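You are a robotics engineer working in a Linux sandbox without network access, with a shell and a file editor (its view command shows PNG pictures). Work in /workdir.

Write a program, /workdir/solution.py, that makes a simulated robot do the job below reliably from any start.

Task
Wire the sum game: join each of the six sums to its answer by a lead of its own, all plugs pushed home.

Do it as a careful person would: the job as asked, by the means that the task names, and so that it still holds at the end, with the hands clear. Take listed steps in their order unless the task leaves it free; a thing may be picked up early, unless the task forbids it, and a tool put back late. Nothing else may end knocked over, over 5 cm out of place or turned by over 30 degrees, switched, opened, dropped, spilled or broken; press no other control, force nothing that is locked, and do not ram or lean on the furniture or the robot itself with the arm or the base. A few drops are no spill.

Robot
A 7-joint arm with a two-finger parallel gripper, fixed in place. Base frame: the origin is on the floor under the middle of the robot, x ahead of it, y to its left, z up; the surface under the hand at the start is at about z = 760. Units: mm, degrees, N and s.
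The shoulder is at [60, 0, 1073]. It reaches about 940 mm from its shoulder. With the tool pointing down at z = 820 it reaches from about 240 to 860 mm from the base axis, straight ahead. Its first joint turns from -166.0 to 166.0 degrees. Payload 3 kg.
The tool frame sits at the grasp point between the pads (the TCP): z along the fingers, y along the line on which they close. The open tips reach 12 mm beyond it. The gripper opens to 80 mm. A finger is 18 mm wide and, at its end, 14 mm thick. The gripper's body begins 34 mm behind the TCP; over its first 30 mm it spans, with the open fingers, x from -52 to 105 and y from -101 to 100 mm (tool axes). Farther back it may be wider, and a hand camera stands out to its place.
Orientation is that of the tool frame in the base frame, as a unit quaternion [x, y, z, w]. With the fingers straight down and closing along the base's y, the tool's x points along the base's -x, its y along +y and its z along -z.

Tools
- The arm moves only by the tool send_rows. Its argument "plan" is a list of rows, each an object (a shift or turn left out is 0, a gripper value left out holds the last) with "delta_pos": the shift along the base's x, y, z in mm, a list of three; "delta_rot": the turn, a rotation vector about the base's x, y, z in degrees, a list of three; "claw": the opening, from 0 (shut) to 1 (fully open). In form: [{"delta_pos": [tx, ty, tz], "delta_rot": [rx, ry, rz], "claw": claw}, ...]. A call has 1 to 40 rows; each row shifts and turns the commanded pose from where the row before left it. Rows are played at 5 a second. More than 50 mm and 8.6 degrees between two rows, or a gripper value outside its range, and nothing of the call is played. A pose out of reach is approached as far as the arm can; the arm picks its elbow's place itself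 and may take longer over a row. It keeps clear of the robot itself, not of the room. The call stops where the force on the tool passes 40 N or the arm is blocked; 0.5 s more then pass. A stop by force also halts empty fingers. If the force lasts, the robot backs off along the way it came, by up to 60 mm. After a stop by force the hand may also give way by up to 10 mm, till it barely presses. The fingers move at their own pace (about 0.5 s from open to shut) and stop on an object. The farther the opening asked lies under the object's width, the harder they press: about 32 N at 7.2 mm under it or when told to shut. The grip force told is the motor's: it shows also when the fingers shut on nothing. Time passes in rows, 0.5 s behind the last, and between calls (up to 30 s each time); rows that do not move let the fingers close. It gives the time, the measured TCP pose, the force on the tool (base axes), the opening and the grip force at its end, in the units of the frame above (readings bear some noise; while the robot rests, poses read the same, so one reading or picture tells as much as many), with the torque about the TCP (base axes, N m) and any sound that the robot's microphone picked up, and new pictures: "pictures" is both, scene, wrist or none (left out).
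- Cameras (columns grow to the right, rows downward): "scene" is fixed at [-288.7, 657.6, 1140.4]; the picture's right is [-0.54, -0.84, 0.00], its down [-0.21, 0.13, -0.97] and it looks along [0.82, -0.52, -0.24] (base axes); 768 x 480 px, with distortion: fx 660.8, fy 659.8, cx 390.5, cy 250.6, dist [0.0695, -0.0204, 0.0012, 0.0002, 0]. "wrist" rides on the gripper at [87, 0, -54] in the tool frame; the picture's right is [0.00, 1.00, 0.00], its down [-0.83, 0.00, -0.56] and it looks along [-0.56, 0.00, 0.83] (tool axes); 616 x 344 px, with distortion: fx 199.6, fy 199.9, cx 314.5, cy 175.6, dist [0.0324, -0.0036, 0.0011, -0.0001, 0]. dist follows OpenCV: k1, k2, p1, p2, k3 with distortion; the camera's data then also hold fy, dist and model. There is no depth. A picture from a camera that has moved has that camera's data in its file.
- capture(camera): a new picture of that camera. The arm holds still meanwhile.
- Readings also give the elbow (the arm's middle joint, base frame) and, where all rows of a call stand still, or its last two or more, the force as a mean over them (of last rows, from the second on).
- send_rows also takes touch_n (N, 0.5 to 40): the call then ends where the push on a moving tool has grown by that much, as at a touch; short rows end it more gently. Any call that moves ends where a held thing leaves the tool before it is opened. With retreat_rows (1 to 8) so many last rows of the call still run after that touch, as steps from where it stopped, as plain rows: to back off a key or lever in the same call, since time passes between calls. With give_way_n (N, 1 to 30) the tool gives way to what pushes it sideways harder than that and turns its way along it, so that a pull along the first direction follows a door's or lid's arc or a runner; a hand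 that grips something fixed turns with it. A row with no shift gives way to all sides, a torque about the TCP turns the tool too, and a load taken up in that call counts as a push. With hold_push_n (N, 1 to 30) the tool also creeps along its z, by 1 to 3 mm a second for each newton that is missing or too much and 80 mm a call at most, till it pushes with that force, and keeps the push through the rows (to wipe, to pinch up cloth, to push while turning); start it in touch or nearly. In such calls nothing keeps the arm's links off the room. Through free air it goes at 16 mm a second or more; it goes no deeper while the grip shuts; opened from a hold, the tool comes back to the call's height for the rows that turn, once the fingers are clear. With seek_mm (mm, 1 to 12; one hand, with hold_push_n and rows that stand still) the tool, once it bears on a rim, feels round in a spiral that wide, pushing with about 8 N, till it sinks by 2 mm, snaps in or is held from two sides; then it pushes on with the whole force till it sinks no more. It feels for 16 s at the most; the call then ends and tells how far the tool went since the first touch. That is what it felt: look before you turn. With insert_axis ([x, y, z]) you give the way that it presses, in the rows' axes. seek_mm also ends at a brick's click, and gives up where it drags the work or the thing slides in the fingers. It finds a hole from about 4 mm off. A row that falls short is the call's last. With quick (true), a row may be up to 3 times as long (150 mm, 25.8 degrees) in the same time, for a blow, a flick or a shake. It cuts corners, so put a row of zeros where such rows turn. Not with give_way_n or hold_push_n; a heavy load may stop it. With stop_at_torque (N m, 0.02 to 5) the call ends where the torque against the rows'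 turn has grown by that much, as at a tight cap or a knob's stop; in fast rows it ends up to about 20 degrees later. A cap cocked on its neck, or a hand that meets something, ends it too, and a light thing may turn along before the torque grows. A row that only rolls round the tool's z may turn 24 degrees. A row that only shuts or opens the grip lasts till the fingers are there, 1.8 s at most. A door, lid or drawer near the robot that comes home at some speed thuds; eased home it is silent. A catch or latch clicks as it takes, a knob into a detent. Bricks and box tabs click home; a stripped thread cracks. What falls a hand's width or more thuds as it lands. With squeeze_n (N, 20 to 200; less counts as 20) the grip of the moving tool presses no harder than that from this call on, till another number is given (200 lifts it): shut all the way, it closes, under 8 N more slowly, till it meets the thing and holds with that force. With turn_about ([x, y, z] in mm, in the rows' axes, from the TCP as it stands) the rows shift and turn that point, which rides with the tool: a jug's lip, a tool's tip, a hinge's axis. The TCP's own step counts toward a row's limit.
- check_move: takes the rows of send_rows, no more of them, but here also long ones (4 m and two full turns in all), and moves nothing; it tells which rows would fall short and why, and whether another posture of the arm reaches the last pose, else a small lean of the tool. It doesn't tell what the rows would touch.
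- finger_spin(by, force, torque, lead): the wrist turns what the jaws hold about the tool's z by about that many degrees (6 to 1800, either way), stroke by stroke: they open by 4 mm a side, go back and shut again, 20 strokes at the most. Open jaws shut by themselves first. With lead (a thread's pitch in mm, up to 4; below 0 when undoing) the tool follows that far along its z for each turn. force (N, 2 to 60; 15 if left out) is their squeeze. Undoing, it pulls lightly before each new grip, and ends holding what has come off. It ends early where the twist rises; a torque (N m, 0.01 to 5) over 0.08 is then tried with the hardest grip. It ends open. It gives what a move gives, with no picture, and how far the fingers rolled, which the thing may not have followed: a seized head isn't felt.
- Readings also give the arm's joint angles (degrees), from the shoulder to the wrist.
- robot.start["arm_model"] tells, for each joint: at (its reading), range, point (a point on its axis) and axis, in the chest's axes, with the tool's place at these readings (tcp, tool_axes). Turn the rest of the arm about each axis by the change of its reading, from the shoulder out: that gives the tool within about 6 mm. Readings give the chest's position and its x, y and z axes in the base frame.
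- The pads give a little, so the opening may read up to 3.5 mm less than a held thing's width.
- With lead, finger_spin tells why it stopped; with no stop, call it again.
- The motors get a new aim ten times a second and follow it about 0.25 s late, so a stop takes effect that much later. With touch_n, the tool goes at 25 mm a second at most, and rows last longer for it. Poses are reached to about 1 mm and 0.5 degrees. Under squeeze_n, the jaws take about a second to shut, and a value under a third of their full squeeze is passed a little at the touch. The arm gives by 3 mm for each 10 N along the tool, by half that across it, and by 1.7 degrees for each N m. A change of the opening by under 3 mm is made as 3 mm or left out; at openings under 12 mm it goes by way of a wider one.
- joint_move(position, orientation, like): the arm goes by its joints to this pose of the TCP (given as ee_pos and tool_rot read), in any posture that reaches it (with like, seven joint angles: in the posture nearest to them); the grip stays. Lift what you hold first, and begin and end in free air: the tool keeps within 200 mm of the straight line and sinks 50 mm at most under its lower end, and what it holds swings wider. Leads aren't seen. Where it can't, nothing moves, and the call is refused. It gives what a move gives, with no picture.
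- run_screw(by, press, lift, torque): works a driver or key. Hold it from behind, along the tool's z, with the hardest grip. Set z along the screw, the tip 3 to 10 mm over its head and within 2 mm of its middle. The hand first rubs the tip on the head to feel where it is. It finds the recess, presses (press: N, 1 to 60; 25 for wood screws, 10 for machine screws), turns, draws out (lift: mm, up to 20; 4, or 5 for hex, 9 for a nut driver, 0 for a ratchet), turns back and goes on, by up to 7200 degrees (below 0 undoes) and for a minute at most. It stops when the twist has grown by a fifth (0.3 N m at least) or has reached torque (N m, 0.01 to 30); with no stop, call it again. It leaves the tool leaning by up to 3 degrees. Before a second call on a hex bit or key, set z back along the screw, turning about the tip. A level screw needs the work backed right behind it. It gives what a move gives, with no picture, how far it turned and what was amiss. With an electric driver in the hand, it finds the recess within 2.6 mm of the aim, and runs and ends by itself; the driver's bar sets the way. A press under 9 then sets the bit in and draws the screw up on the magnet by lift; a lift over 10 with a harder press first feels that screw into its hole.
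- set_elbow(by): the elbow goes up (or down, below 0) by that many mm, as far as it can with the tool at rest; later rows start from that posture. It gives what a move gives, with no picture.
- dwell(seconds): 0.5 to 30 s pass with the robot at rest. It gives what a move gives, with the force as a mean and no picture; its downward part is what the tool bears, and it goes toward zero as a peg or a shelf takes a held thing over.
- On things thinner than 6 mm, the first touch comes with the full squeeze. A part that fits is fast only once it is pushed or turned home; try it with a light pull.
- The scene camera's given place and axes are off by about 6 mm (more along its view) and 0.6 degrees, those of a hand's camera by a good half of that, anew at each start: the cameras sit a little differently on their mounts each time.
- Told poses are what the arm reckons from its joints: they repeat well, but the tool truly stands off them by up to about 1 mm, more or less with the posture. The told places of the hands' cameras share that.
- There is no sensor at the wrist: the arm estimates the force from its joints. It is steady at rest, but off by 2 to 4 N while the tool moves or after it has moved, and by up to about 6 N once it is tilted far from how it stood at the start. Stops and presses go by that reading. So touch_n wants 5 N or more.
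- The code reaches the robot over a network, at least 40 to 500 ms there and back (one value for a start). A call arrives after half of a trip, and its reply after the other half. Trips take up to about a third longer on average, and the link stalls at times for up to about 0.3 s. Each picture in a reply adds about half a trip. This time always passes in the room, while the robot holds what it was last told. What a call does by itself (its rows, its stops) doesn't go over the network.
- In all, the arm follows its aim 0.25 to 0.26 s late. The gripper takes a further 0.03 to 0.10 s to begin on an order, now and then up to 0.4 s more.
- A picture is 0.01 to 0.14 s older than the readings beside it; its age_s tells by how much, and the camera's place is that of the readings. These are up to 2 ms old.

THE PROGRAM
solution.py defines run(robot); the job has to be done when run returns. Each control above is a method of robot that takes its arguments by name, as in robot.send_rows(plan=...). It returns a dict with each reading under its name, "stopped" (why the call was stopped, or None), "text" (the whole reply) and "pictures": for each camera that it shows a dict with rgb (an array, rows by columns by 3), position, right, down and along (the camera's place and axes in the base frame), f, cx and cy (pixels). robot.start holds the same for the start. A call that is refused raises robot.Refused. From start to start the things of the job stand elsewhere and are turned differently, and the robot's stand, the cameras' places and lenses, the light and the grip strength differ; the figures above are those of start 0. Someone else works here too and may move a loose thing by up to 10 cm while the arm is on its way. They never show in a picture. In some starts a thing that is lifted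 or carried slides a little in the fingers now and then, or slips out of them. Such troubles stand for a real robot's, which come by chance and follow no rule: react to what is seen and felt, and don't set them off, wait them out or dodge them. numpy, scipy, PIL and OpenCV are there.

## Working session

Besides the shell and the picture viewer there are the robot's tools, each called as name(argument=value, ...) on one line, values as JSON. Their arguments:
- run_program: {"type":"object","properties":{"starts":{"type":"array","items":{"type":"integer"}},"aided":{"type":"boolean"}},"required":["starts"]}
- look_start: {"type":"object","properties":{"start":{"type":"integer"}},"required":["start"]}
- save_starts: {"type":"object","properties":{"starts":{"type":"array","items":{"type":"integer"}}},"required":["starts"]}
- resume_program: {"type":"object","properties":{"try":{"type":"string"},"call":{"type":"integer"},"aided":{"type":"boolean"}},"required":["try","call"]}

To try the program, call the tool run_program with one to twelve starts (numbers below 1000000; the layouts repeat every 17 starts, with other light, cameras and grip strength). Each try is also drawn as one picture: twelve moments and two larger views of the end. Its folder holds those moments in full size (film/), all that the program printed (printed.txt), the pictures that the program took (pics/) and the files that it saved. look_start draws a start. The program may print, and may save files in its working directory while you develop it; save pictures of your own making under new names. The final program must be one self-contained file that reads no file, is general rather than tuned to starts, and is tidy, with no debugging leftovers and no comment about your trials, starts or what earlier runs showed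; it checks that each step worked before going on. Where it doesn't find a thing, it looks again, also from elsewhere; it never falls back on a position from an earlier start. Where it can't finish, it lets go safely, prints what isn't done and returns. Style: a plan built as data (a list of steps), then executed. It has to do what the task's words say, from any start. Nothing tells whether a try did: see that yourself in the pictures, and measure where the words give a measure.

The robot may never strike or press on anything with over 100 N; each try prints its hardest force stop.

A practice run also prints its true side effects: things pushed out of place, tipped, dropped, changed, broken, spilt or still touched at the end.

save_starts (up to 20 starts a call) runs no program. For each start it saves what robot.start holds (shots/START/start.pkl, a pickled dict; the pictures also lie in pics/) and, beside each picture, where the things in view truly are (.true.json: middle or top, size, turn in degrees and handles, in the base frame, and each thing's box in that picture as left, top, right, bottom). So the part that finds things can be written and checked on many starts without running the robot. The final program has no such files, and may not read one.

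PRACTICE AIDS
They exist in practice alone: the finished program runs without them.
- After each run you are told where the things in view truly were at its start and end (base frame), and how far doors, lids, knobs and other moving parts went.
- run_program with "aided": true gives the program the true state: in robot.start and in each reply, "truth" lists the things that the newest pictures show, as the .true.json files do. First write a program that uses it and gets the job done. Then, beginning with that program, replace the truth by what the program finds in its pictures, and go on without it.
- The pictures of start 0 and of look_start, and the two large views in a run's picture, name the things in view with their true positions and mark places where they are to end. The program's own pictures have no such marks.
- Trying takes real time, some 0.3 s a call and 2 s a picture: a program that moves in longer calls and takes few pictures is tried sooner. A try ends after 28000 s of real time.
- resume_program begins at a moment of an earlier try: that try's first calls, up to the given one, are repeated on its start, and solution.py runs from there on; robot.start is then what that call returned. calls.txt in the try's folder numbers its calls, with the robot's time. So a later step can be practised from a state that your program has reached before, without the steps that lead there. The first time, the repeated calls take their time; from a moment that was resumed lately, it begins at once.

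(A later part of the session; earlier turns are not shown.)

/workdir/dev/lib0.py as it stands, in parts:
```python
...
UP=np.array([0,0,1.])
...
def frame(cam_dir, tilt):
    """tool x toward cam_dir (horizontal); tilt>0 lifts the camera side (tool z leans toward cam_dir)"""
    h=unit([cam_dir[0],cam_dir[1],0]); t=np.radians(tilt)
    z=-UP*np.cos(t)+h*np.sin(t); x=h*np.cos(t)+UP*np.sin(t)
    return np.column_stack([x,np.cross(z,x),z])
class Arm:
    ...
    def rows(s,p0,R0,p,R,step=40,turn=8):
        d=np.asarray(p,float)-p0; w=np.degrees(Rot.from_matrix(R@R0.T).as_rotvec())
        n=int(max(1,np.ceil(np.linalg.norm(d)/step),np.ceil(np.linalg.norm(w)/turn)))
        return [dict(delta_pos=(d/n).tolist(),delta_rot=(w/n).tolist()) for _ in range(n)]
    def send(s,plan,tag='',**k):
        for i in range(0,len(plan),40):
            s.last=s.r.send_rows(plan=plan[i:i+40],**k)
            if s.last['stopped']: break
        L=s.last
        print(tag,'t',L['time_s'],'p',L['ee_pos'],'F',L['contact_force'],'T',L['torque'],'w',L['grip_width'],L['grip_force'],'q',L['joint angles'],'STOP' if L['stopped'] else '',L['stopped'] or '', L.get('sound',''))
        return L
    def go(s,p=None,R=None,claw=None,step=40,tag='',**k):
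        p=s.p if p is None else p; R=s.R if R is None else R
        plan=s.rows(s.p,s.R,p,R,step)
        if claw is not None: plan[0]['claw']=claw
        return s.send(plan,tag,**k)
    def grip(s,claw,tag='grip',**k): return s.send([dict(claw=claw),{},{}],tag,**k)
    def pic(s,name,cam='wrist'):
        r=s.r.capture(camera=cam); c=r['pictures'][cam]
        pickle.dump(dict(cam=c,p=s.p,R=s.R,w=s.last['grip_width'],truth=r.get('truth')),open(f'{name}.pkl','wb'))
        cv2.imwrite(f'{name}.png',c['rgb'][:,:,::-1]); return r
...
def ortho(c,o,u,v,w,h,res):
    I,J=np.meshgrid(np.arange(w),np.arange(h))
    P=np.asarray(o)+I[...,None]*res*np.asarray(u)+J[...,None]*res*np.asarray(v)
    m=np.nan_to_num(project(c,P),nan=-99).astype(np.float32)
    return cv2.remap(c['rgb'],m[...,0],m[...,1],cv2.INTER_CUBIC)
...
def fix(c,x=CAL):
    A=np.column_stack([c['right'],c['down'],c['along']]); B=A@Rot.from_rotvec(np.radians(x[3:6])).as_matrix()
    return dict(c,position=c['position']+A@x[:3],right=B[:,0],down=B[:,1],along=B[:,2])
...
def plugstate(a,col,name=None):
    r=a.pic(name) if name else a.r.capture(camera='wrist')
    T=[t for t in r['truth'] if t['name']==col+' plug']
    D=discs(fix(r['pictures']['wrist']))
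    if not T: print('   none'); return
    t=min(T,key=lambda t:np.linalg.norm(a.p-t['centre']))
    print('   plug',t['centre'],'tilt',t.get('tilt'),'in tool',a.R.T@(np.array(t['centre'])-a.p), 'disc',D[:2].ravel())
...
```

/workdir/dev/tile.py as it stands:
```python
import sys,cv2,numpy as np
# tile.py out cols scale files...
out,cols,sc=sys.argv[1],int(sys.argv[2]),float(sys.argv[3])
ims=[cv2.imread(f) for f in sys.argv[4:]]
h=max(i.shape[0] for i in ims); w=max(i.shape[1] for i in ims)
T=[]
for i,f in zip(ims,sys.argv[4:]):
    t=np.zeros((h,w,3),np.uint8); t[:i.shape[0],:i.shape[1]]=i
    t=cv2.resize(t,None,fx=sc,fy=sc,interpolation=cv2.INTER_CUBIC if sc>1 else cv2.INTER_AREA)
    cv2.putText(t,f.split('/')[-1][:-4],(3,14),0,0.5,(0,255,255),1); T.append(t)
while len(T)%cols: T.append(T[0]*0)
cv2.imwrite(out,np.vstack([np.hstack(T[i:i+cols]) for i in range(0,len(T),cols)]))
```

```bash
cd /workdir; head -42 runs/009_start0/printed.txt | cut -c1-150; python dev/tile.py v/a.png 3 0.9 runs/009_start0/{w0,w2,w4,w6,i0,i1,k0,k1,k5}.png
```

```text
 t 3.0 p [472.8, 434.4, 885.2] F [-1.5, 2.1, -0.9] T [-0.24, -0.13, 0.24] w 23.4 0.2 q [41.8, 39.3, 14.0, 89.0, -28.3, 84.4, -24.1]   
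 t 4.6 p [472.8, 434.9, 792.8] F [-1.2, 3.3, -0.1] T [-0.28, -0.08, 0.2] w 23.4 0.0 q [42.5, 48.5, 12.6, 87.6, -30.3, 77.3, -21.0]   
down t 7.0 p [472.3, 433.8, 784.8] F [-2.6, 2.6, 0.0] T [-0.3, -0.2, 0.34] w 23.4 0.1 q [42.6, 49.3, 12.5, 87.5, -30.4, 76.7, -20.8] STOP stopped in r
grip t 8.4 p [472.3, 433.8, 784.8] F [-2.7, 2.8, -0.5] T [-0.29, -0.2, 0.34] w 10.6 31.7 q [42.6, 49.3, 12.5, 87.6, -30.4, 76.7, -20.8]   
   plug [473.0, 430.0, 775.0] tilt 90 in tool [-2.52 -0.7  10.2 ] disc [538.97 340.97]
 t 10.1 p [472.4, 433.5, 844.2] F [-0.3, 0.9, -1.6] T [-0.17, 0.02, 0.18] w 10.6 32.0 q [41.7, 42.9, 13.6, 89.3, -28.8, 80.8, -23.0]   
 t 12.1 p [375.4, 400.3, 837.2] F [-0.8, -1.4, -1.3] T [0.12, -0.04, 0.19] w 10.6 32.3 q [30.7, 20.5, 22.9, 131.5, -39.1, 38.1, -49.6]   
 t 13.9 p [374.7, 400.4, 793.7] F [-1.5, -0.2, 0.8] T [-0.03, -0.21, 0.1] w 10.6 31.8 q [13.8, 29.9, 33.8, 132.3, -37.2, 27.3, -101.8]   
   plug [373.0, 400.0, 784.0] tilt 55 in tool [-1.68  0.39  9.7 ] disc []
table t 16.3 p [374.7, 400.0, 784.5] F [-3.0, -0.4, 4.6] T [-0.31, -0.23, -0.04] w 10.6 31.8 q [15.0, 31.2, 32.4, 131.8, -38.9, 26.6, -100.9]   
   plug [373.0, 400.0, 775.0] tilt 55 in tool [-1.72 -0.04  9.5 ] disc []
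[392.72 400.   760.26]
edge t 17.9 p [377.0, 400.2, 784.5] F [-0.3, -0.1, 1.5] T [-0.02, -0.05, 0.04] w 10.6 32.5 q [14.8, 31.4, 32.4, 131.5, -38.8, 26.6, -101.2] STOP stopp
   plug [375.0, 400.0, 775.0] tilt 56 in tool [-2.    0.15  9.5 ] disc []
[395.02 400.2  760.26]
stroke0 t 19.8 p [382.0, 400.0, 786.3] F [-0.2, -0.9, -1.9] T [-0.04, -0.03, 0.13] w 10.6 31.7 q [14.3, 31.4, 32.6, 131.1, -38.4, 27.0, -101.6]   
   plug [380.0, 400.0, 776.0] tilt 56 in tool [-2.   -0.01 10.3 ] disc []
[396.99 400.   758.46]
stroke1 t 21.9 p [384.2, 399.9, 791.7] F [-7.2, 0.3, -3.1] T [-0.14, 0.19, 0.06] w 10.6 32.0 q [12.7, 31.1, 34.0, 131.1, -37.0, 27.6, -103.7]   
   plug [382.0, 400.0, 782.0] tilt 52 in tool [-2.1  -0.07  9.72] disc []
[393.6  399.9  759.57]
stroke2 t 24.1 p [394.1, 401.0, 796.4] F [-9.9, 0.9, 0.1] T [-0.2, 0.07, -0.06] w 10.6 31.4 q [12.6, 30.9, 33.9, 130.0, -36.9, 28.5, -104.0]   
   plug [391.0, 401.0, 786.0] tilt 40 in tool [-3.12  0.01 10.39] disc []
[396.99 401.   761.57]
stroke3 t 26.1 p [402.1, 400.3, 796.2] F [-7.5, 0.3, 0.2] T [-0.03, -0.11, 0.08] w 10.9 31.5 q [12.3, 31.4, 33.6, 129.1, -36.9, 28.9, -104.7]   
   plug [397.0, 400.0, 785.0] tilt 22 in tool [-5.14  0.31 11.18] disc []
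[398.   400.3  760.45]
 t 27.6 p [400.8, 399.1, 797.7] F [-2.2, -0.2, -1.6] T [0.08, -0.22, 0.11] w 10.9 32.1 q [12.3, 30.9, 33.7, 129.6, -37.1, 28.6, -104.7]   
   plug [396.0, 399.0, 786.0] tilt 22 in tool [-4.89  0.1  11.66] disc []
 t 29.4 p [400.9, 398.5, 897.6] F [0.5, 0.1, -1.9] T [-0.12, 0.0, 0.03] w 10.9 32.7 q [1.2, 17.2, 47.6, 131.7, -20.5, 38.4, -115.9]   
   plug [396.0, 399.0, 887.0] tilt 22 in tool [-4.88 -0.49 10.61] disc []
 t 32.1 p [543.8, 342.3, 870.5] F [-2.4, -0.2, 0.4] T [-0.14, -0.37, 0.1] w 10.9 31.6 q [-2.0, 30.2, 38.3, 116.8, -27.5, 42.2, -126.8]   
   plug [539.0, 342.0, 859.0] tilt 22 in tool [-4.76  0.28 11.52] disc [543.69 341.7  587.81 338.04]
 t 34.1 p [544.3, 345.8, 845.9] F [-0.3, 0.4, 1.6] T [-0.18, -0.07, 0.04] w 10.9 32.0 q [-0.1, 33.3, 36.2, 116.0, -30.0, 40.2, -125.1]   
ref t 36.9 p [544.5, 345.9, 839.3] F [-0.6, -1.3, -0.1] T [-0.04, -0.14, -0.06] w 10.9 31.9 q [0.6, 33.9, 35.5, 115.9, -30.8, 39.5, -124.0] STOP stopp
   plug [540.0, 346.0, 828.0] tilt 22 in tool [-4.52 -0.11 11.29] disc [544.33 341.49 588.14 337.91]
 t 38.3 p [543.9, 340.9, 841.6] F [-2.5, 0.3, -1.7] T [-0.11, -0.39, -0.02] w 10.9 32.7 q [-0.2, 33.2, 35.7, 116.8, -30.5, 39.3, -124.5]   
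 t 39.1 p [544.4, 341.7, 841.7] F [-1.6, 0.8, -2.3] T [-0.17, -0.31, -0.03] w 10.9 32.2 q [-0.3, 33.2, 35.8, 116.9, -30.6, 38.7, -124.5]   
probe 0 t 41.3 p [544.3, 341.7, 839.0] F [-2.0, 0.5, -1.2] T [-0.17, -0.23, -0.06] w 10.9 31.8 q [0.1, 33.6, 35.5, 116.5, -30.8, 39.3, -124.3] STOP st
   plug [540.0, 342.0, 828.0] tilt 22 in tool [-4.32 -0.31 10.99] disc [544.8  341.68 588.19 337.92]
 t 42.5 p [545.6, 341.3, 841.7] F [-1.1, 0.5, -0.4] T [-0.12, -0.13, -0.05] w 10.9 31.9 q [-0.5, 33.6, 36.0, 116.3, -30.0, 39.7, -125.1]   
 t 43.3 p [545.4, 341.6, 841.8] F [-1.6, 0.1, -0.7] T [-0.04, -0.18, -0.03] w 10.9 32.3 q [-0.1, 33.4, 35.7, 116.4, -30.6, 39.5, -124.6]   
```

View /workdir/v/a.png

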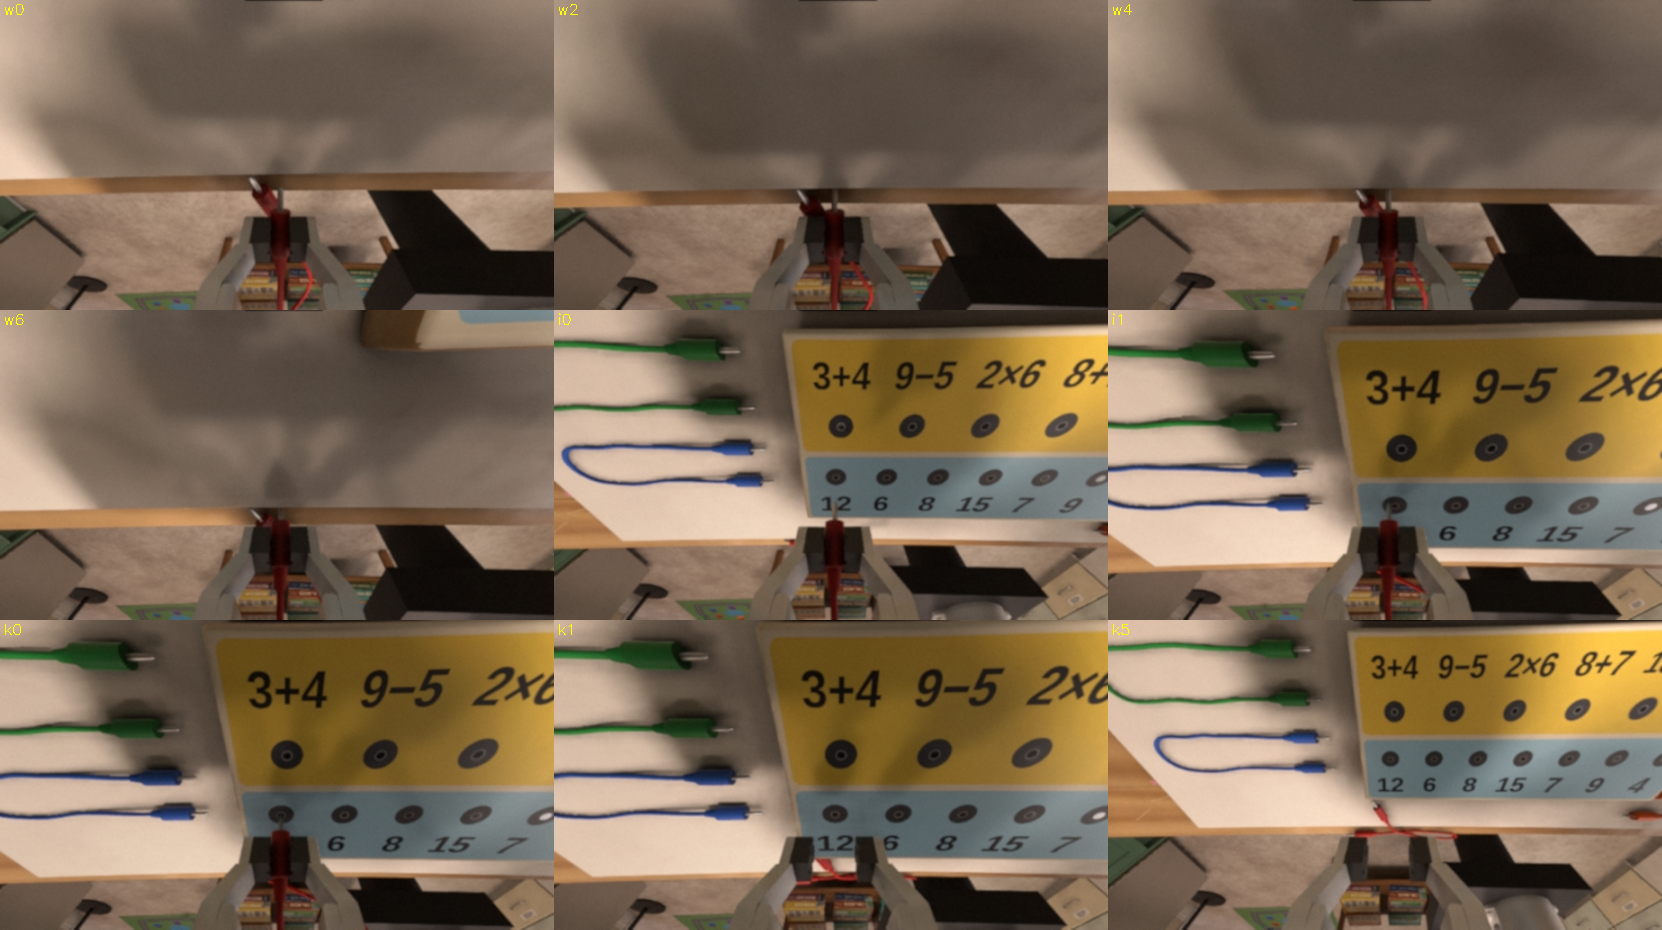

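```bash
cd /workdir; cat > dev/e9.py <<'E'
def path(a,pts,tag='',**k):
    plan=[]; p,R=a.p,a.R
    for q,Q,step in pts:
        plan+=a.rows(p,R,q,Q,step); p,R=np.array(q,float),Q
    return a.send(plan,tag,**k)
def take(a,front,h,th,back,col,sq):
    h=np.array(h,float); R=frame(h,th); t=np.radians(th)
    d=12*np.cos(t)+9*np.sin(t)-6; piv=np.array([(12*np.cos(t)-d)/np.sin(t),0,12])
    g=np.array(front)-h*back-R@piv
    a.go(g+UP*100,R,claw=0.3); a.go(g+UP*8,R,step=20); a.go(g-UP*3,R,step=1.5,touch_n=7,tag='down'); a.grip(0,squeeze_n=sq); plugstate(a,col,col+'held')
    a.go(a.p+UP*60,R,step=15); return piv
def stroke(a,col,W,h,piv,L,a0,z0,z1,t0=0,extra=0):
    h=np.array(h,float)
    def pose(f,back=0):
        al=np.radians(a0+(90-a0)*f); R=frame(h,t0*(1-f))
        P=np.array([W[0],W[1],z0+(z1-z0)*f])-h*(2+L*np.cos(al)+back-extra*f)+UP*(L*np.sin(al)-back*1.3/np.tan(np.radians(a0)))
        return P-R@piv,R
    p,R=pose(0,4); a.go(p-h*5+UP*45,R,step=25); a.go(p,R,step=8); plugstate(a,col,col+'w0')
    for i,fs in enumerate(([0,.08,.16,.25],[.33,.42,.5],[.58,.67,.75],[.83,.92,1])):
        path(a,[pose(f)+(2,) for f in fs],f'stroke{i}'); plugstate(a,col,f'{col}w{i+1}')
    a.go(a.p-h*6,step=3,squeeze_n=200); plugstate(a,col,col+'w5')
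def run(robot):
    a=Arm(robot)
    piv=take(a,[473,419.5,775.3],[0,-1,0],45,17.5,'red',20)
    stroke(a,'red',[545,368.4],[0,-1,0],piv,30,45,785,799,extra=2)
    a.go(a.p+UP*40,step=20); a.go([450,440,830],step=20); a.go([450,440,809],step=10); a.grip(0.4); a.go(a.p+UP*100)
    piv=take(a,[475,9.5,775.3],[0,1,0],45,17.5,'orange',26)
    stroke(a,'orange',[545,62.4],[0,1,0],piv,30,45,785,799,extra=2)
    a.go(a.p+UP*40,step=20); a.go([450,-10,830],step=20); a.go([450,-10,809],step=10); a.grip(0.4); a.go(a.p+UP*100)
    a.go([470,200,950],frame([-1,0],30)); a.pic('t0'); a.go([400,200,900],frame([-1,0],20)); a.pic('t1')
    a.go([480,300,900],frame([0,-1],0))
    piv=take(a,[549,420.5,775.3],[0,-1,0],20,15,'blue',20)
    a.go([350,300,900],frame([1,-1],0),step=25); a.go([340,300,850],frame([1,0],0),step=25)
    stroke(a,'blue',[380,300],[1,0,0],piv,28,25,742,754,t0=-5,extra=2)
    a.go(a.p+UP*100,step=20); a.pic('s','scene')
E
cat dev/lib0.py dev/e9.py > solution.py; python - <<'E'
import sys; sys.path.insert(0,'dev')
from lib0 import *
for f in ('runs/009_start0/w0','runs/009_start0/w8','runs/008_start0/held','runs/008_start0/h7'):
    d=pickle.load(open(f+'.pkl','rb')); c=fix(d['cam'])
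    for z in (760,769.3):
        im=ortho(c,[440,440,z],[0,-1,0],[-1,0,0],40,400,0.25).astype(float).mean(1)
        g=np.linalg.norm(np.gradient(im,axis=0),axis=1)
        print(f,z,[(440-i/4,round(g[i],1)) for i in range(1,len(g)-1) if g[i]>2.5 and g[i]>=g[i-1] and g[i]>g[i+1]])
E
```

```text
runs/009_start0/w0 760 [(431.0, np.float64(2.6)), (394.0, np.float64(10.5)), (380.25, np.float64(13.8))]
runs/009_start0/w0 769.3 [(434.75, np.float64(2.6)), (401.75, np.float64(9.7)), (389.5, np.float64(14.0)), (343.5, np.float64(2.7)), (342.75, np.float64(2.6))]
runs/009_start0/w8 760 [(403.75, np.float64(8.3)), (403.0, np.float64(10.4)), (381.25, np.float64(3.6)), (380.0, np.float64(5.7)), (379.0, np.float64(4.6))]
runs/009_start0/w8 769.3 [(408.25, np.float64(9.0)), (407.25, np.float64(10.9)), (386.75, np.float64(3.3)), (385.5, np.float64(5.7)), (384.5, np.float64(4.7))]
runs/008_start0/held 760 [(439.25, np.float64(3.5)), (436.75, np.float64(9.4)), (435.25, np.float64(4.3)), (421.5, np.float64(13.4)), (395.0, np.float64(14.3)), (379.75, np.float64(11.7))]
runs/008_start0/held 769.3 [(439.75, np.float64(11.7)), (438.25, np.float64(4.5)), (426.0, np.float64(14.2)), (401.5, np.float64(14.4)), (387.75, np.float64(13.1))]
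runs/008_start0/h7 760 [(397.0, np.float64(8.3)), (396.0, np.float64(9.9)), (380.25, np.float64(3.3)), (379.0, np.float64(3.9))]
runs/008_start0/h7 769.3 [(401.5, np.float64(9.0)), (400.5, np.float64(10.3)), (385.25, np.float64(3.4)), (384.25, np.float64(3.8))]
```

run_program(starts=[0], aided=true)

```text
start 0: the program ran to its end; ended at 149 s after 86 calls; force stops 0; side effects: none; picture: runs/010_start0/film.png
truly, at the start (base frame, mm): red lead middle [454.0, 529.0, 772.0]; red plug middle [435.0, 430.0, 775.0], turned 105.0 degrees; red plug middle [473.0, 430.0, 775.0], turned 171.0 degrees; blue lead middle [529.0, 530.0, 772.0]; blue plug middle [511.0, 430.0, 775.0], turned 158.0 degrees; blue plug middle [549.0, 431.0, 775.0], turned 82.0 degrees; green lead middle [606.0, 530.0, 772.0]; green plug middle [587.0, 431.0, 775.0], turned 16.0 degrees; green plug middle [625.0, 431.0, 775.0], turned 168.0 degrees; orange lead middle [457.0, -100.0, 772.0]; orange plug middle [438.0, -1.0, 775.0], turned 146.0 degrees; orange plug middle [475.0, -1.0, 775.0], turned 13.0 degrees; purple lead middle [533.0, -100.0, 772.0]; purple plug middle [514.0, -1.0, 775.0], turned 147.0 degrees; purple plug middle [551.0, 0.0, 775.0], turned 13.0 degrees; black lead middle [609.0, -99.0, 772.0]
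truly, at the end (base frame, mm): red lead middle [451.0, 525.0, 775.0]; red plug middle [427.0, 426.0, 775.0], turned 151.0 degrees; red plug middle [452.0, 432.0, 778.0], turned -65.0 degrees; blue lead middle [529.0, 530.0, 772.0]; blue plug middle [511.0, 430.0, 775.0], turned 158.0 degrees; blue plug middle [549.0, 431.0, 775.0], turned 82.0 degrees; green lead middle [606.0, 530.0, 772.0]; green plug middle [587.0, 431.0, 775.0], turned 16.0 degrees; green plug middle [625.0, 431.0, 775.0], turned 168.0 degrees; orange lead middle [445.0, -102.0, 772.0]; orange plug middle [435.0, -2.0, 775.0], turned 18.0 degrees; orange plug middle [468.0, -5.0, 775.0], turned 20.0 degrees; purple lead middle [533.0, -100.0, 772.0]; purple plug middle [514.0, -1.0, 775.0], turned 147.0 degrees; purple plug middle [551.0, 0.0, 775.0], turned 13.0 degrees; black lead middle [609.0, -99.0, 772.0]
239.1, 793.7] F [-1.2, -1.1, 0.2] T [0.05, -0.18, -0.04] w 24.1 0.1 q [26.3, 37.7, -1.1, 108.4, -164.9, -32.5, -177.6]   
grip t 123.5 p [459.8, 239.0, 793.8] F [-1.2, -1.2, 0.2] T [0.05, -0.19, -0.04] w 0.0 0.1 q [26.2, 37.7, -1.1, 108.4, -164.9, -32.5, -177.6]   
   plug [511.0, 430.0, 775.0] tilt 90 in tool [-84.48 174.55  43.03] disc []
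 t 124.6 p [459.8, 239.0, 793.8] F [-1.2, -1.1, 0.2] T [0.04, -0.19, -0.05] w 0.0 0.1 q [26.2, 37.7, -1.1, 108.4, -164.9, -32.5, -177.6]   
 t 125.6 p [447.4, 244.7, 803.1] F [-0.4, -1.0, -3.0] T [0.1, -0.06, -0.03] w 0.0 0.1 q [28.0, 35.6, -1.6, 110.5, -164.9, -32.5, -188.1]   
 t 126.8 p [432.9, 250.8, 807.1] F [-0.3, -0.3, -1.7] T [-0.12, -0.12, 0.14] w 0.0 0.1 q [29.9, 34.3, -1.9, 112.2, -164.9, -32.7, -206.2]   
 t 127.7 p [432.2, 251.5, 807.3] F [-0.4, 1.4, -1.6] T [-0.26, -0.06, 0.09] w 0.0 0.0 q [30.0, 34.4, -1.9, 112.1, -164.9, -32.9, -207.5]   
 t 128.5 p [432.2, 251.4, 807.2] F [-0.3, 1.3, -1.6] T [-0.26, -0.06, 0.09] w 0.0 0.0 q [30.0, 34.4, -1.9, 112.1, -164.9, -32.9, -207.5]   
   plug [511.0, 430.0, 775.0] tilt 90 in tool [-177.62   71.     50.55] disc [538.75 214.93 538.25 173.33]
stroke0 t 141.9 p [410.1, 310.6, 822.7] F [-1.9, -0.7, -0.3] T [0.0, -0.27, -0.13] w 0.0 0.1 q [20.6, 35.1, 12.6, 110.6, -163.2, -32.9, -209.2]   
   plug [511.0, 430.0, 775.0] tilt 90 in tool [-148.6    -4.73   67.89] disc [537.89 298.54]
stroke1 t 143.8 p [410.6, 312.0, 824.0] F [-0.1, 0.7, -1.0] T [-0.17, -0.12, -0.05] w 0.0 0.1 q [20.9, 35.1, 12.6, 110.4, -163.3, -33.1, -209.0]   
   plug [511.0, 430.0, 775.0] tilt 90 in tool [-147.1    -5.63   68.81] disc [538.4  298.82]
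stroke2 t 144.8 p [409.5, 312.5, 823.8] F [0.0, 0.4, -0.7] T [-0.15, -0.09, -0.09] w 0.0 0.0 q [20.4, 34.8, 13.0, 110.9, -163.0, -32.5, -209.5]   
   plug [511.0, 430.0, 775.0] tilt 90 in tool [-146.87   -7.15   69.78] disc [538.7  298.84]
stroke3 t 145.8 p [409.1, 313.5, 824.3] F [-0.2, -0.8, -0.8] T [-0.07, -0.18, -0.14] w 0.0 0.0 q [20.5, 34.8, 13.0, 110.9, -163.0, -32.5, -209.3]   
   plug [511.0, 430.0, 775.0] tilt 90 in tool [-146.38   -8.22   69.95] disc [538.37 298.96]
 t 147.1 p [403.6, 313.8, 824.1] F [0.1, -1.5, -1.0] T [-0.04, -0.12, -0.07] w 0.0 0.0 q [20.6, 34.3, 13.3, 111.9, -162.8, -31.9, -209.2]   
   plug [511.0, 430.0, 775.0] tilt 90 in tool [-150.04  -12.26   69.17] disc [539.11 340.86 538.68 298.8 ]
 t 148.3 p [401.8, 313.4, 843.0] F [0.0, 1.7, -2.3] T [-0.38, -0.1, 0.01] w 0.0 0.0 q [20.1, 31.6, 13.8, 113.1, -162.5, -33.0, -209.0]
```

```bash
cd /workdir; head -68 runs/010_start0/printed.txt | cut -c1-215; python dev/tile.py v/a.png 3 0.9 runs/010_start0/{redheld,redw0,redw2,redw4,redw5,orangew5}.png
```

```text
 t 3.2 p [473.7, 445.6, 884.0] F [-1.4, 1.9, -1.4] T [-0.19, -0.08, 0.25] w 23.4 0.2 q [45.5, 48.3, 14.1, 75.5, -32.3, 98.7, -23.8]   
 t 4.9 p [473.0, 445.2, 791.9] F [-2.1, 1.9, -1.6] T [-0.26, -0.13, 0.32] w 23.4 0.0 q [46.0, 57.0, 13.0, 73.9, -33.4, 92.0, -21.5]   
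down t 7.2 p [473.1, 444.8, 784.6] F [-0.5, 2.3, 0.1] T [-0.23, 0.06, 0.31] w 23.4 0.1 q [45.9, 57.6, 12.9, 73.8, -33.2, 91.2, -20.9] STOP stopped in row 8: the force on the tool changed by as much as was asked; the
grip t 9.0 p [472.9, 445.0, 784.7] F [-0.5, 2.6, -0.2] T [-0.13, 0.04, 0.29] w 10.6 17.9 q [46.1, 57.6, 12.8, 73.8, -33.3, 91.3, -20.7]   
   plug [473.0, 430.0, 775.0] tilt 90 in tool [ 3.81 -0.1  17.45] disc [539.14 340.93 582.85 337.66]
 t 10.7 p [472.6, 445.3, 844.5] F [-1.4, 1.6, -2.8] T [-0.3, -0.06, 0.29] w 10.6 17.4 q [45.7, 51.6, 13.5, 75.5, -32.3, 95.5, -22.7]   
 t 12.5 p [545.2, 400.7, 858.2] F [-0.6, 0.3, -0.7] T [-0.17, -0.07, -0.04] w 10.6 17.9 q [17.5, 32.7, 23.3, 108.9, -18.6, 42.2, -38.8]   
 t 14.5 p [545.6, 395.1, 812.9] F [-0.1, -0.2, -0.8] T [-0.19, -0.11, -0.04] w 10.6 17.9 q [18.7, 37.3, 21.1, 109.0, -21.0, 37.6, -37.2]   
   plug [546.0, 391.0, 797.0] tilt 46 in tool [ 4.05 -0.41 15.91] disc [538.84 341.65 582.7  338.23]
stroke0 t 17.3 p [545.2, 385.6, 825.5] F [-1.3, 0.9, -1.6] T [-0.09, -0.17, -0.04] w 10.6 17.4 q [17.3, 35.0, 21.7, 110.8, -20.2, 37.9, -38.1]   
   plug [546.0, 384.0, 807.0] tilt 31 in tool [ 1.6  -0.81 18.5 ] disc [539.12 341.57 582.88 338.16]
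stroke1 t 19.5 p [545.0, 380.6, 831.6] F [-0.2, 1.2, -2.5] T [-0.15, -0.05, 0.08] w 10.6 17.9 q [16.5, 33.8, 22.1, 111.8, -19.8, 38.1, -39.1]   
   plug [546.0, 380.0, 812.0] tilt 21 in tool [ 0.6 -1.  19.6] disc [538.83 341.66 582.73 338.27]
stroke2 t 21.7 p [544.5, 373.9, 836.7] F [-0.5, 1.8, -2.1] T [-0.3, -0.07, 0.0] w 10.6 17.8 q [15.7, 32.6, 22.5, 112.9, -19.4, 38.0, -39.8]   
   plug [545.0, 376.0, 817.0] tilt 9 in tool [-2.04 -0.5  19.71] disc [539.15 341.33 582.91 338.09]
stroke3 t 23.8 p [544.9, 368.7, 841.7] F [0.1, 2.4, 0.0] T [-0.05, -0.01, -0.06] w 10.9 19.0 q [14.9, 31.6, 22.8, 113.9, -18.9, 37.9, -40.5]   
   plug [546.0, 372.0, 821.0] tilt 1 in tool [-3.18 -1.11 20.72] disc [538.89 341.23 582.72 337.89]
 t 25.0 p [544.7, 374.0, 841.0] F [-1.2, -0.4, -1.3] T [-0.08, -0.09, 0.04] w 10.6 32.1 q [15.7, 32.1, 22.5, 112.9, -19.3, 38.6, -39.8]   
   plug [546.0, 377.0, 821.0] tilt 1 in tool [-3.02 -1.28 20.  ] disc [538.97 341.34 582.86 338.02]
 t 26.2 p [544.9, 374.1, 881.0] F [-1.5, -0.3, -2.1] T [-0.15, -0.2, 0.12] w 10.6 31.8 q [14.3, 27.7, 24.5, 113.2, -16.8, 42.5, -41.4]   
 t 28.2 p [450.1, 439.6, 830.0] F [0.7, 0.6, -2.1] T [-0.19, 0.02, 0.0] w 10.6 31.7 q [24.4, 30.6, 23.8, 118.3, -21.2, 35.1, -27.4]   
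 t 29.5 p [450.1, 441.5, 814.0] F [-3.0, -2.1, 10.9] T [-0.04, -0.08, 0.09] w 10.6 32.3 q [25.3, 32.7, 22.8, 117.6, -22.4, 33.6, -26.6]   
grip t 31.5 p [450.1, 441.8, 814.0] F [-1.7, -1.3, 1.0] T [0.08, -0.21, 0.11] w 31.7 0.0 q [25.3, 32.7, 22.8, 117.6, -22.4, 33.8, -26.5]   
 t 32.7 p [449.4, 439.6, 908.9] F [-0.1, -2.0, -1.0] T [0.11, -0.04, 0.06] w 31.7 0.0 q [20.9, 21.4, 28.4, 118.6, -14.9, 43.3, -31.6]   
 t 38.6 p [470.9, 48.8, 886.4] F [-0.1, -3.8, -0.5] T [0.11, -0.36, 0.02] w 23.8 0.1 q [-67.0, 44.1, 55.1, 124.7, -163.5, -32.7, -97.4]   
 t 40.2 p [470.2, 44.2, 877.7] F [-0.9, -2.1, -0.7] T [-0.12, -0.37, 0.02] w 23.8 0.1 q [-66.9, 45.6, 54.3, 124.1, -164.8, -32.6, -99.2]   
down t 56.1 p [467.2, 8.3, 789.6] F [-1.5, -3.3, -0.8] T [0.02, -0.42, -0.04] w 23.8 0.0 q [-61.1, 55.8, 41.0, 117.0, -164.7, -32.6, -127.5] STOP stopped in row 32: the force on the tool changed by as much as was as
grip t 58.2 p [466.5, 10.0, 791.6] F [-0.1, -1.2, -0.7] T [-0.1, -0.28, -0.04] w 0.0 24.6 q [-61.0, 55.6, 41.1, 117.2, -164.7, -32.8, -127.6] STOP stopped in row 1: the held thing left the tool; the commanded pose i
   plug [468.0, -4.0, 776.0] tilt 84 in tool [-20.78   2.53   1.83] disc [539.82 130.9  583.99  93.25]
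 t 59.3 p [465.7, 10.1, 792.7] F [-0.1, -3.2, -1.5] T [0.01, -0.33, -0.03] w 0.0 25.2 q [-61.2, 55.4, 41.2, 117.5, -164.6, -32.7, -127.6]   
 t 60.5 p [498.7, 20.6, 819.8] F [-1.4, -1.5, -1.6] T [0.05, -0.25, -0.04] w 0.0 25.1 q [-37.0, 38.4, 27.8, 115.2, -164.0, -32.6, -114.6]   
 t 61.7 p [510.4, 25.4, 816.9] F [-2.3, -1.6, -0.4] T [0.07, -0.39, -0.06] w 0.0 24.5 q [-23.4, 35.9, 17.6, 112.8, -164.9, -32.6, -109.4]   
   plug [468.0, -5.0, 775.0] tilt 90 in tool [-43.26 -42.86  27.74] disc [584.16  93.08]
stroke0 t 63.7 p [515.9, 28.9, 815.8] F [-1.5, -1.4, -2.7] T [0.02, -0.21, 0.01] w 0.0 24.9 q [-15.1, 35.0, 10.9, 111.7, -164.9, -32.8, -106.5]   
   plug [468.0, -5.0, 775.0] tilt 90 in tool [-44.48 -48.16  28.48] disc [584.33  93.18]
stroke1 t 65.3 p [519.0, 32.1, 816.0] F [-0.1, -1.0, -1.6] T [0.03, -0.16, 0.0] w 0.0 24.7 q [-9.4, 34.4, 6.4, 111.2, -164.9, -32.7, -104.9]   
   plug [468.0, -5.0, 775.0] tilt 90 in tool [-45.98 -51.69  29.54] disc [584.17  93.08]
stroke2 t 67.0 p [521.2, 35.9, 817.5] F [-1.9, -0.2, -0.9] T [-0.07, -0.26, -0.09] w 0.0 24.8 q [-5.1, 33.7, 3.1, 111.3, -164.9, -32.3, -103.5]   
   plug [468.0, -5.0, 775.0] tilt 90 in tool [-48.69 -54.38  31.33] disc [540.25 131.36 584.21  93.09]
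stroke3 t 68.5 p [522.5, 38.2, 818.1] F [-1.8, -0.8, -0.8] T [-0.03, -0.17, -0.03] w 0.0 25.0 q [-2.6, 33.8, 1.2, 110.8, -164.9, -32.7, -102.9]   
   plug [468.0, -5.0, 775.0] tilt 90 in tool [-50.18 -55.95  32.33] disc [540.36 130.91 584.26  93.01]
 t 69.8 p [522.5, 32.7, 818.3] F [0.7, 1.4, -1.1] T [-0.19, 0.06, 0.01] w 0.0 25.2 q [-3.4, 33.8, 1.2, 110.8, -164.9, -32.8, -103.7]   
   plug [468.0, -5.0, 775.0] tilt 90 in tool [-44.77 -56.12  33.35] disc [540.43 130.84 584.47  93.22]
 t 70.9 p [520.9, 32.7, 826.3] F [-0.9, -0.9, -0.8] T [-0.02, -0.15, 0.0] w 0.0 25.8 q [-3.7, 32.2, 1.5, 112.0, -164.6, -32.6, -104.1]   
 t 72.5 p [450.6, -10.0, 830.5] F [1.0, -1.4, -1.4] T [0.21, 0.05, 0.14] w 0.0 25.4 q [-5.5, 23.3, -6.3, 128.3, -153.7, -28.1, -123.4]   
 t 73.7 p [449.1, -10.6, 808.4] F [-1.5, -0.2, 0.6] T [-0.13, -0.22, -0.05] w 0.0 25.1 q [-4.3, 26.2, -8.8, 128.9, -148.2, -26.1, -129.7]   
grip t 75.1 p [449.2, -10.1, 808.5] F [-1.1, -0.5, -0.1] T [-0.09, -0.23, -0.02] w 32.0 0.0 q [-4.3, 26.1, -8.8, 129.0, -148.0, -25.9, -129.4]   
 t 76.5 p [449.8, -9.6, 879.6] F [-2.1, -0.7, 0.4] T [-0.01, -0.3, 0.01] w 32.0 0.0 q [-10.8, 16.7, 1.3, 128.2, -163.3, -32.6, -111.7]   
 t 77.4 p [448.5, -7.5, 879.5] F [-0.8, -1.6, -0.6] T [0.08, -0.15, 0.05] w 32.0 0.1 q [-10.7, 16.7, 1.6, 128.3, -163.4, -32.6, -112.4]   
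 t 78.5 p [445.6, 1.8, 878.3] F [0.9, -1.6, -1.9] T [0.04, 0.16, -0.05] w 32.0 0.0 q [-11.2, 16.6, 3.1, 128.9, -163.0, -32.4, -115.7]   
 t 79.8 p [446.9, 20.8, 878.3] F [0.8, -1.8, -0.6] T [0.15, 0.1, 0.13] w 32.0 0.0 q [-10.5, 17.0, 5.8, 128.2, -164.9, -32.7, -122.1]   
 t 81.1 p [447.6, 31.9, 875.8] F [-1.7, -1.2, -0.9] T [0.07, -0.16, -0.04] w 24.1 0.0 q [-8.4, 17.5, 5.3, 127.9, -164.9, -32.4, -124.5]   
 t 81.9 p [449.1, 41.7, 873.0] F [-1.3, -1.3, -1.1] T [-0.01, -0.2, 0.01] w 24.1 0.0 q [-6.9, 18.4, 5.3, 127.1, -164.9, -32.7, -126.6]   
down t 121.6 p [459.8, 239.1, 793.7] F [-1.2, -1.1, 0.2] T [0.05, -0.18, -0.04] w 24.1 0.1 q [26.3, 37.7, -1.1, 108.4, -164.9, -32.5, -177.6]   
grip t 123.5 p [459.8, 239.0, 793.8] F [-1.2, -1.2, 0.2] T [0.05, -0.19, -0.04] w 0.0 0.1 q [26.2, 37.7, -1.1, 108.4, -164.9, -32.5, -177.6]   
   plug [511.0, 430.0, 775.0] tilt 90 in tool [-84.48 174.55  43.03] disc []
 t 124.6 p [459.8, 239.0, 793.8] F [-1.2, -1.1, 0.2] T [0.04, -0.19, -0.05] w 0.0 0.1 q [26.2, 37.7, -1.1, 108.4, -164.9, -32.5, -177.6]   
 t 125.6 p [447.4, 244.7, 803.1] F [-0.4, -1.0, -3.0] T [0.1, -0.06, -0.03] w 0.0 0.1 q [28.0, 35.6, -1.6, 110.5, -164.9, -32.5, -188.1]   
 t 126.8 p [432.9, 250.8, 807.1] F [-0.3, -0.3, -1.7] T [-0.12, -0.12, 0.14] w 0.0 0.1 q [29.9, 34.3, -1.9, 112.2, -164.9, -32.7, -206.2]   
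 t 127.7 p [432.2, 251.5, 807.3] F [-0.4, 1.4, -1.6] T [-0.26, -0.06, 0.09] w 0.0 0.0 q [30.0, 34.4, -1.9, 112.1, -164.9, -32.9, -207.5]   
 t 128.5 p [432.2, 251.4, 807.2] F [-0.3, 1.3, -1.6] T [-0.26, -0.06, 0.09] w 0.0 0.0 q [30.0, 34.4, -1.9, 112.1, -164.9, -32.9, -207.5]   
   plug [511.0, 430.0, 775.0] tilt 90 in tool [-177.62   71.     50.55] disc [538.75 214.93 538.25 173.33]
stroke0 t 141.9 p [410.1, 310.6, 822.7] F [-1.9, -0.7, -0.3] T [0.0, -0.27, -0.13] w 0.0 0.1 q [20.6, 35.1, 12.6, 110.6, -163.2, -32.9, -209.2]   
   plug [511.0, 430.0, 775.0] tilt 90 in tool [-148.6    -4.73   67.89] disc [537.89 298.54]
stroke1 t 143.8 p [410.6, 312.0, 824.0] F [-0.1, 0.7, -1.0] T [-0.17, -0.12, -0.05] w 0.0 0.1 q [20.9, 35.1, 12.6, 110.4, -163.3, -33.1, -209.0]   
   plug [511.0, 430.0, 775.0] tilt 90 in tool [-147.1    -5.63   68.81] disc [538.4  298.82]
stroke2 t 144.8 p [409.5, 312.5, 823.8] F [0.0, 0.4, -0.7] T [-0.15, -0.09, -0.09] w 0.0 0.0 q [20.4, 34.8, 13.0, 110.9, -163.0, -32.5, -209.5]   
   plug [511.0, 430.0, 775.0] tilt 90 in tool [-146.87   -7.15   69.78] disc [538.7  298.84]
```

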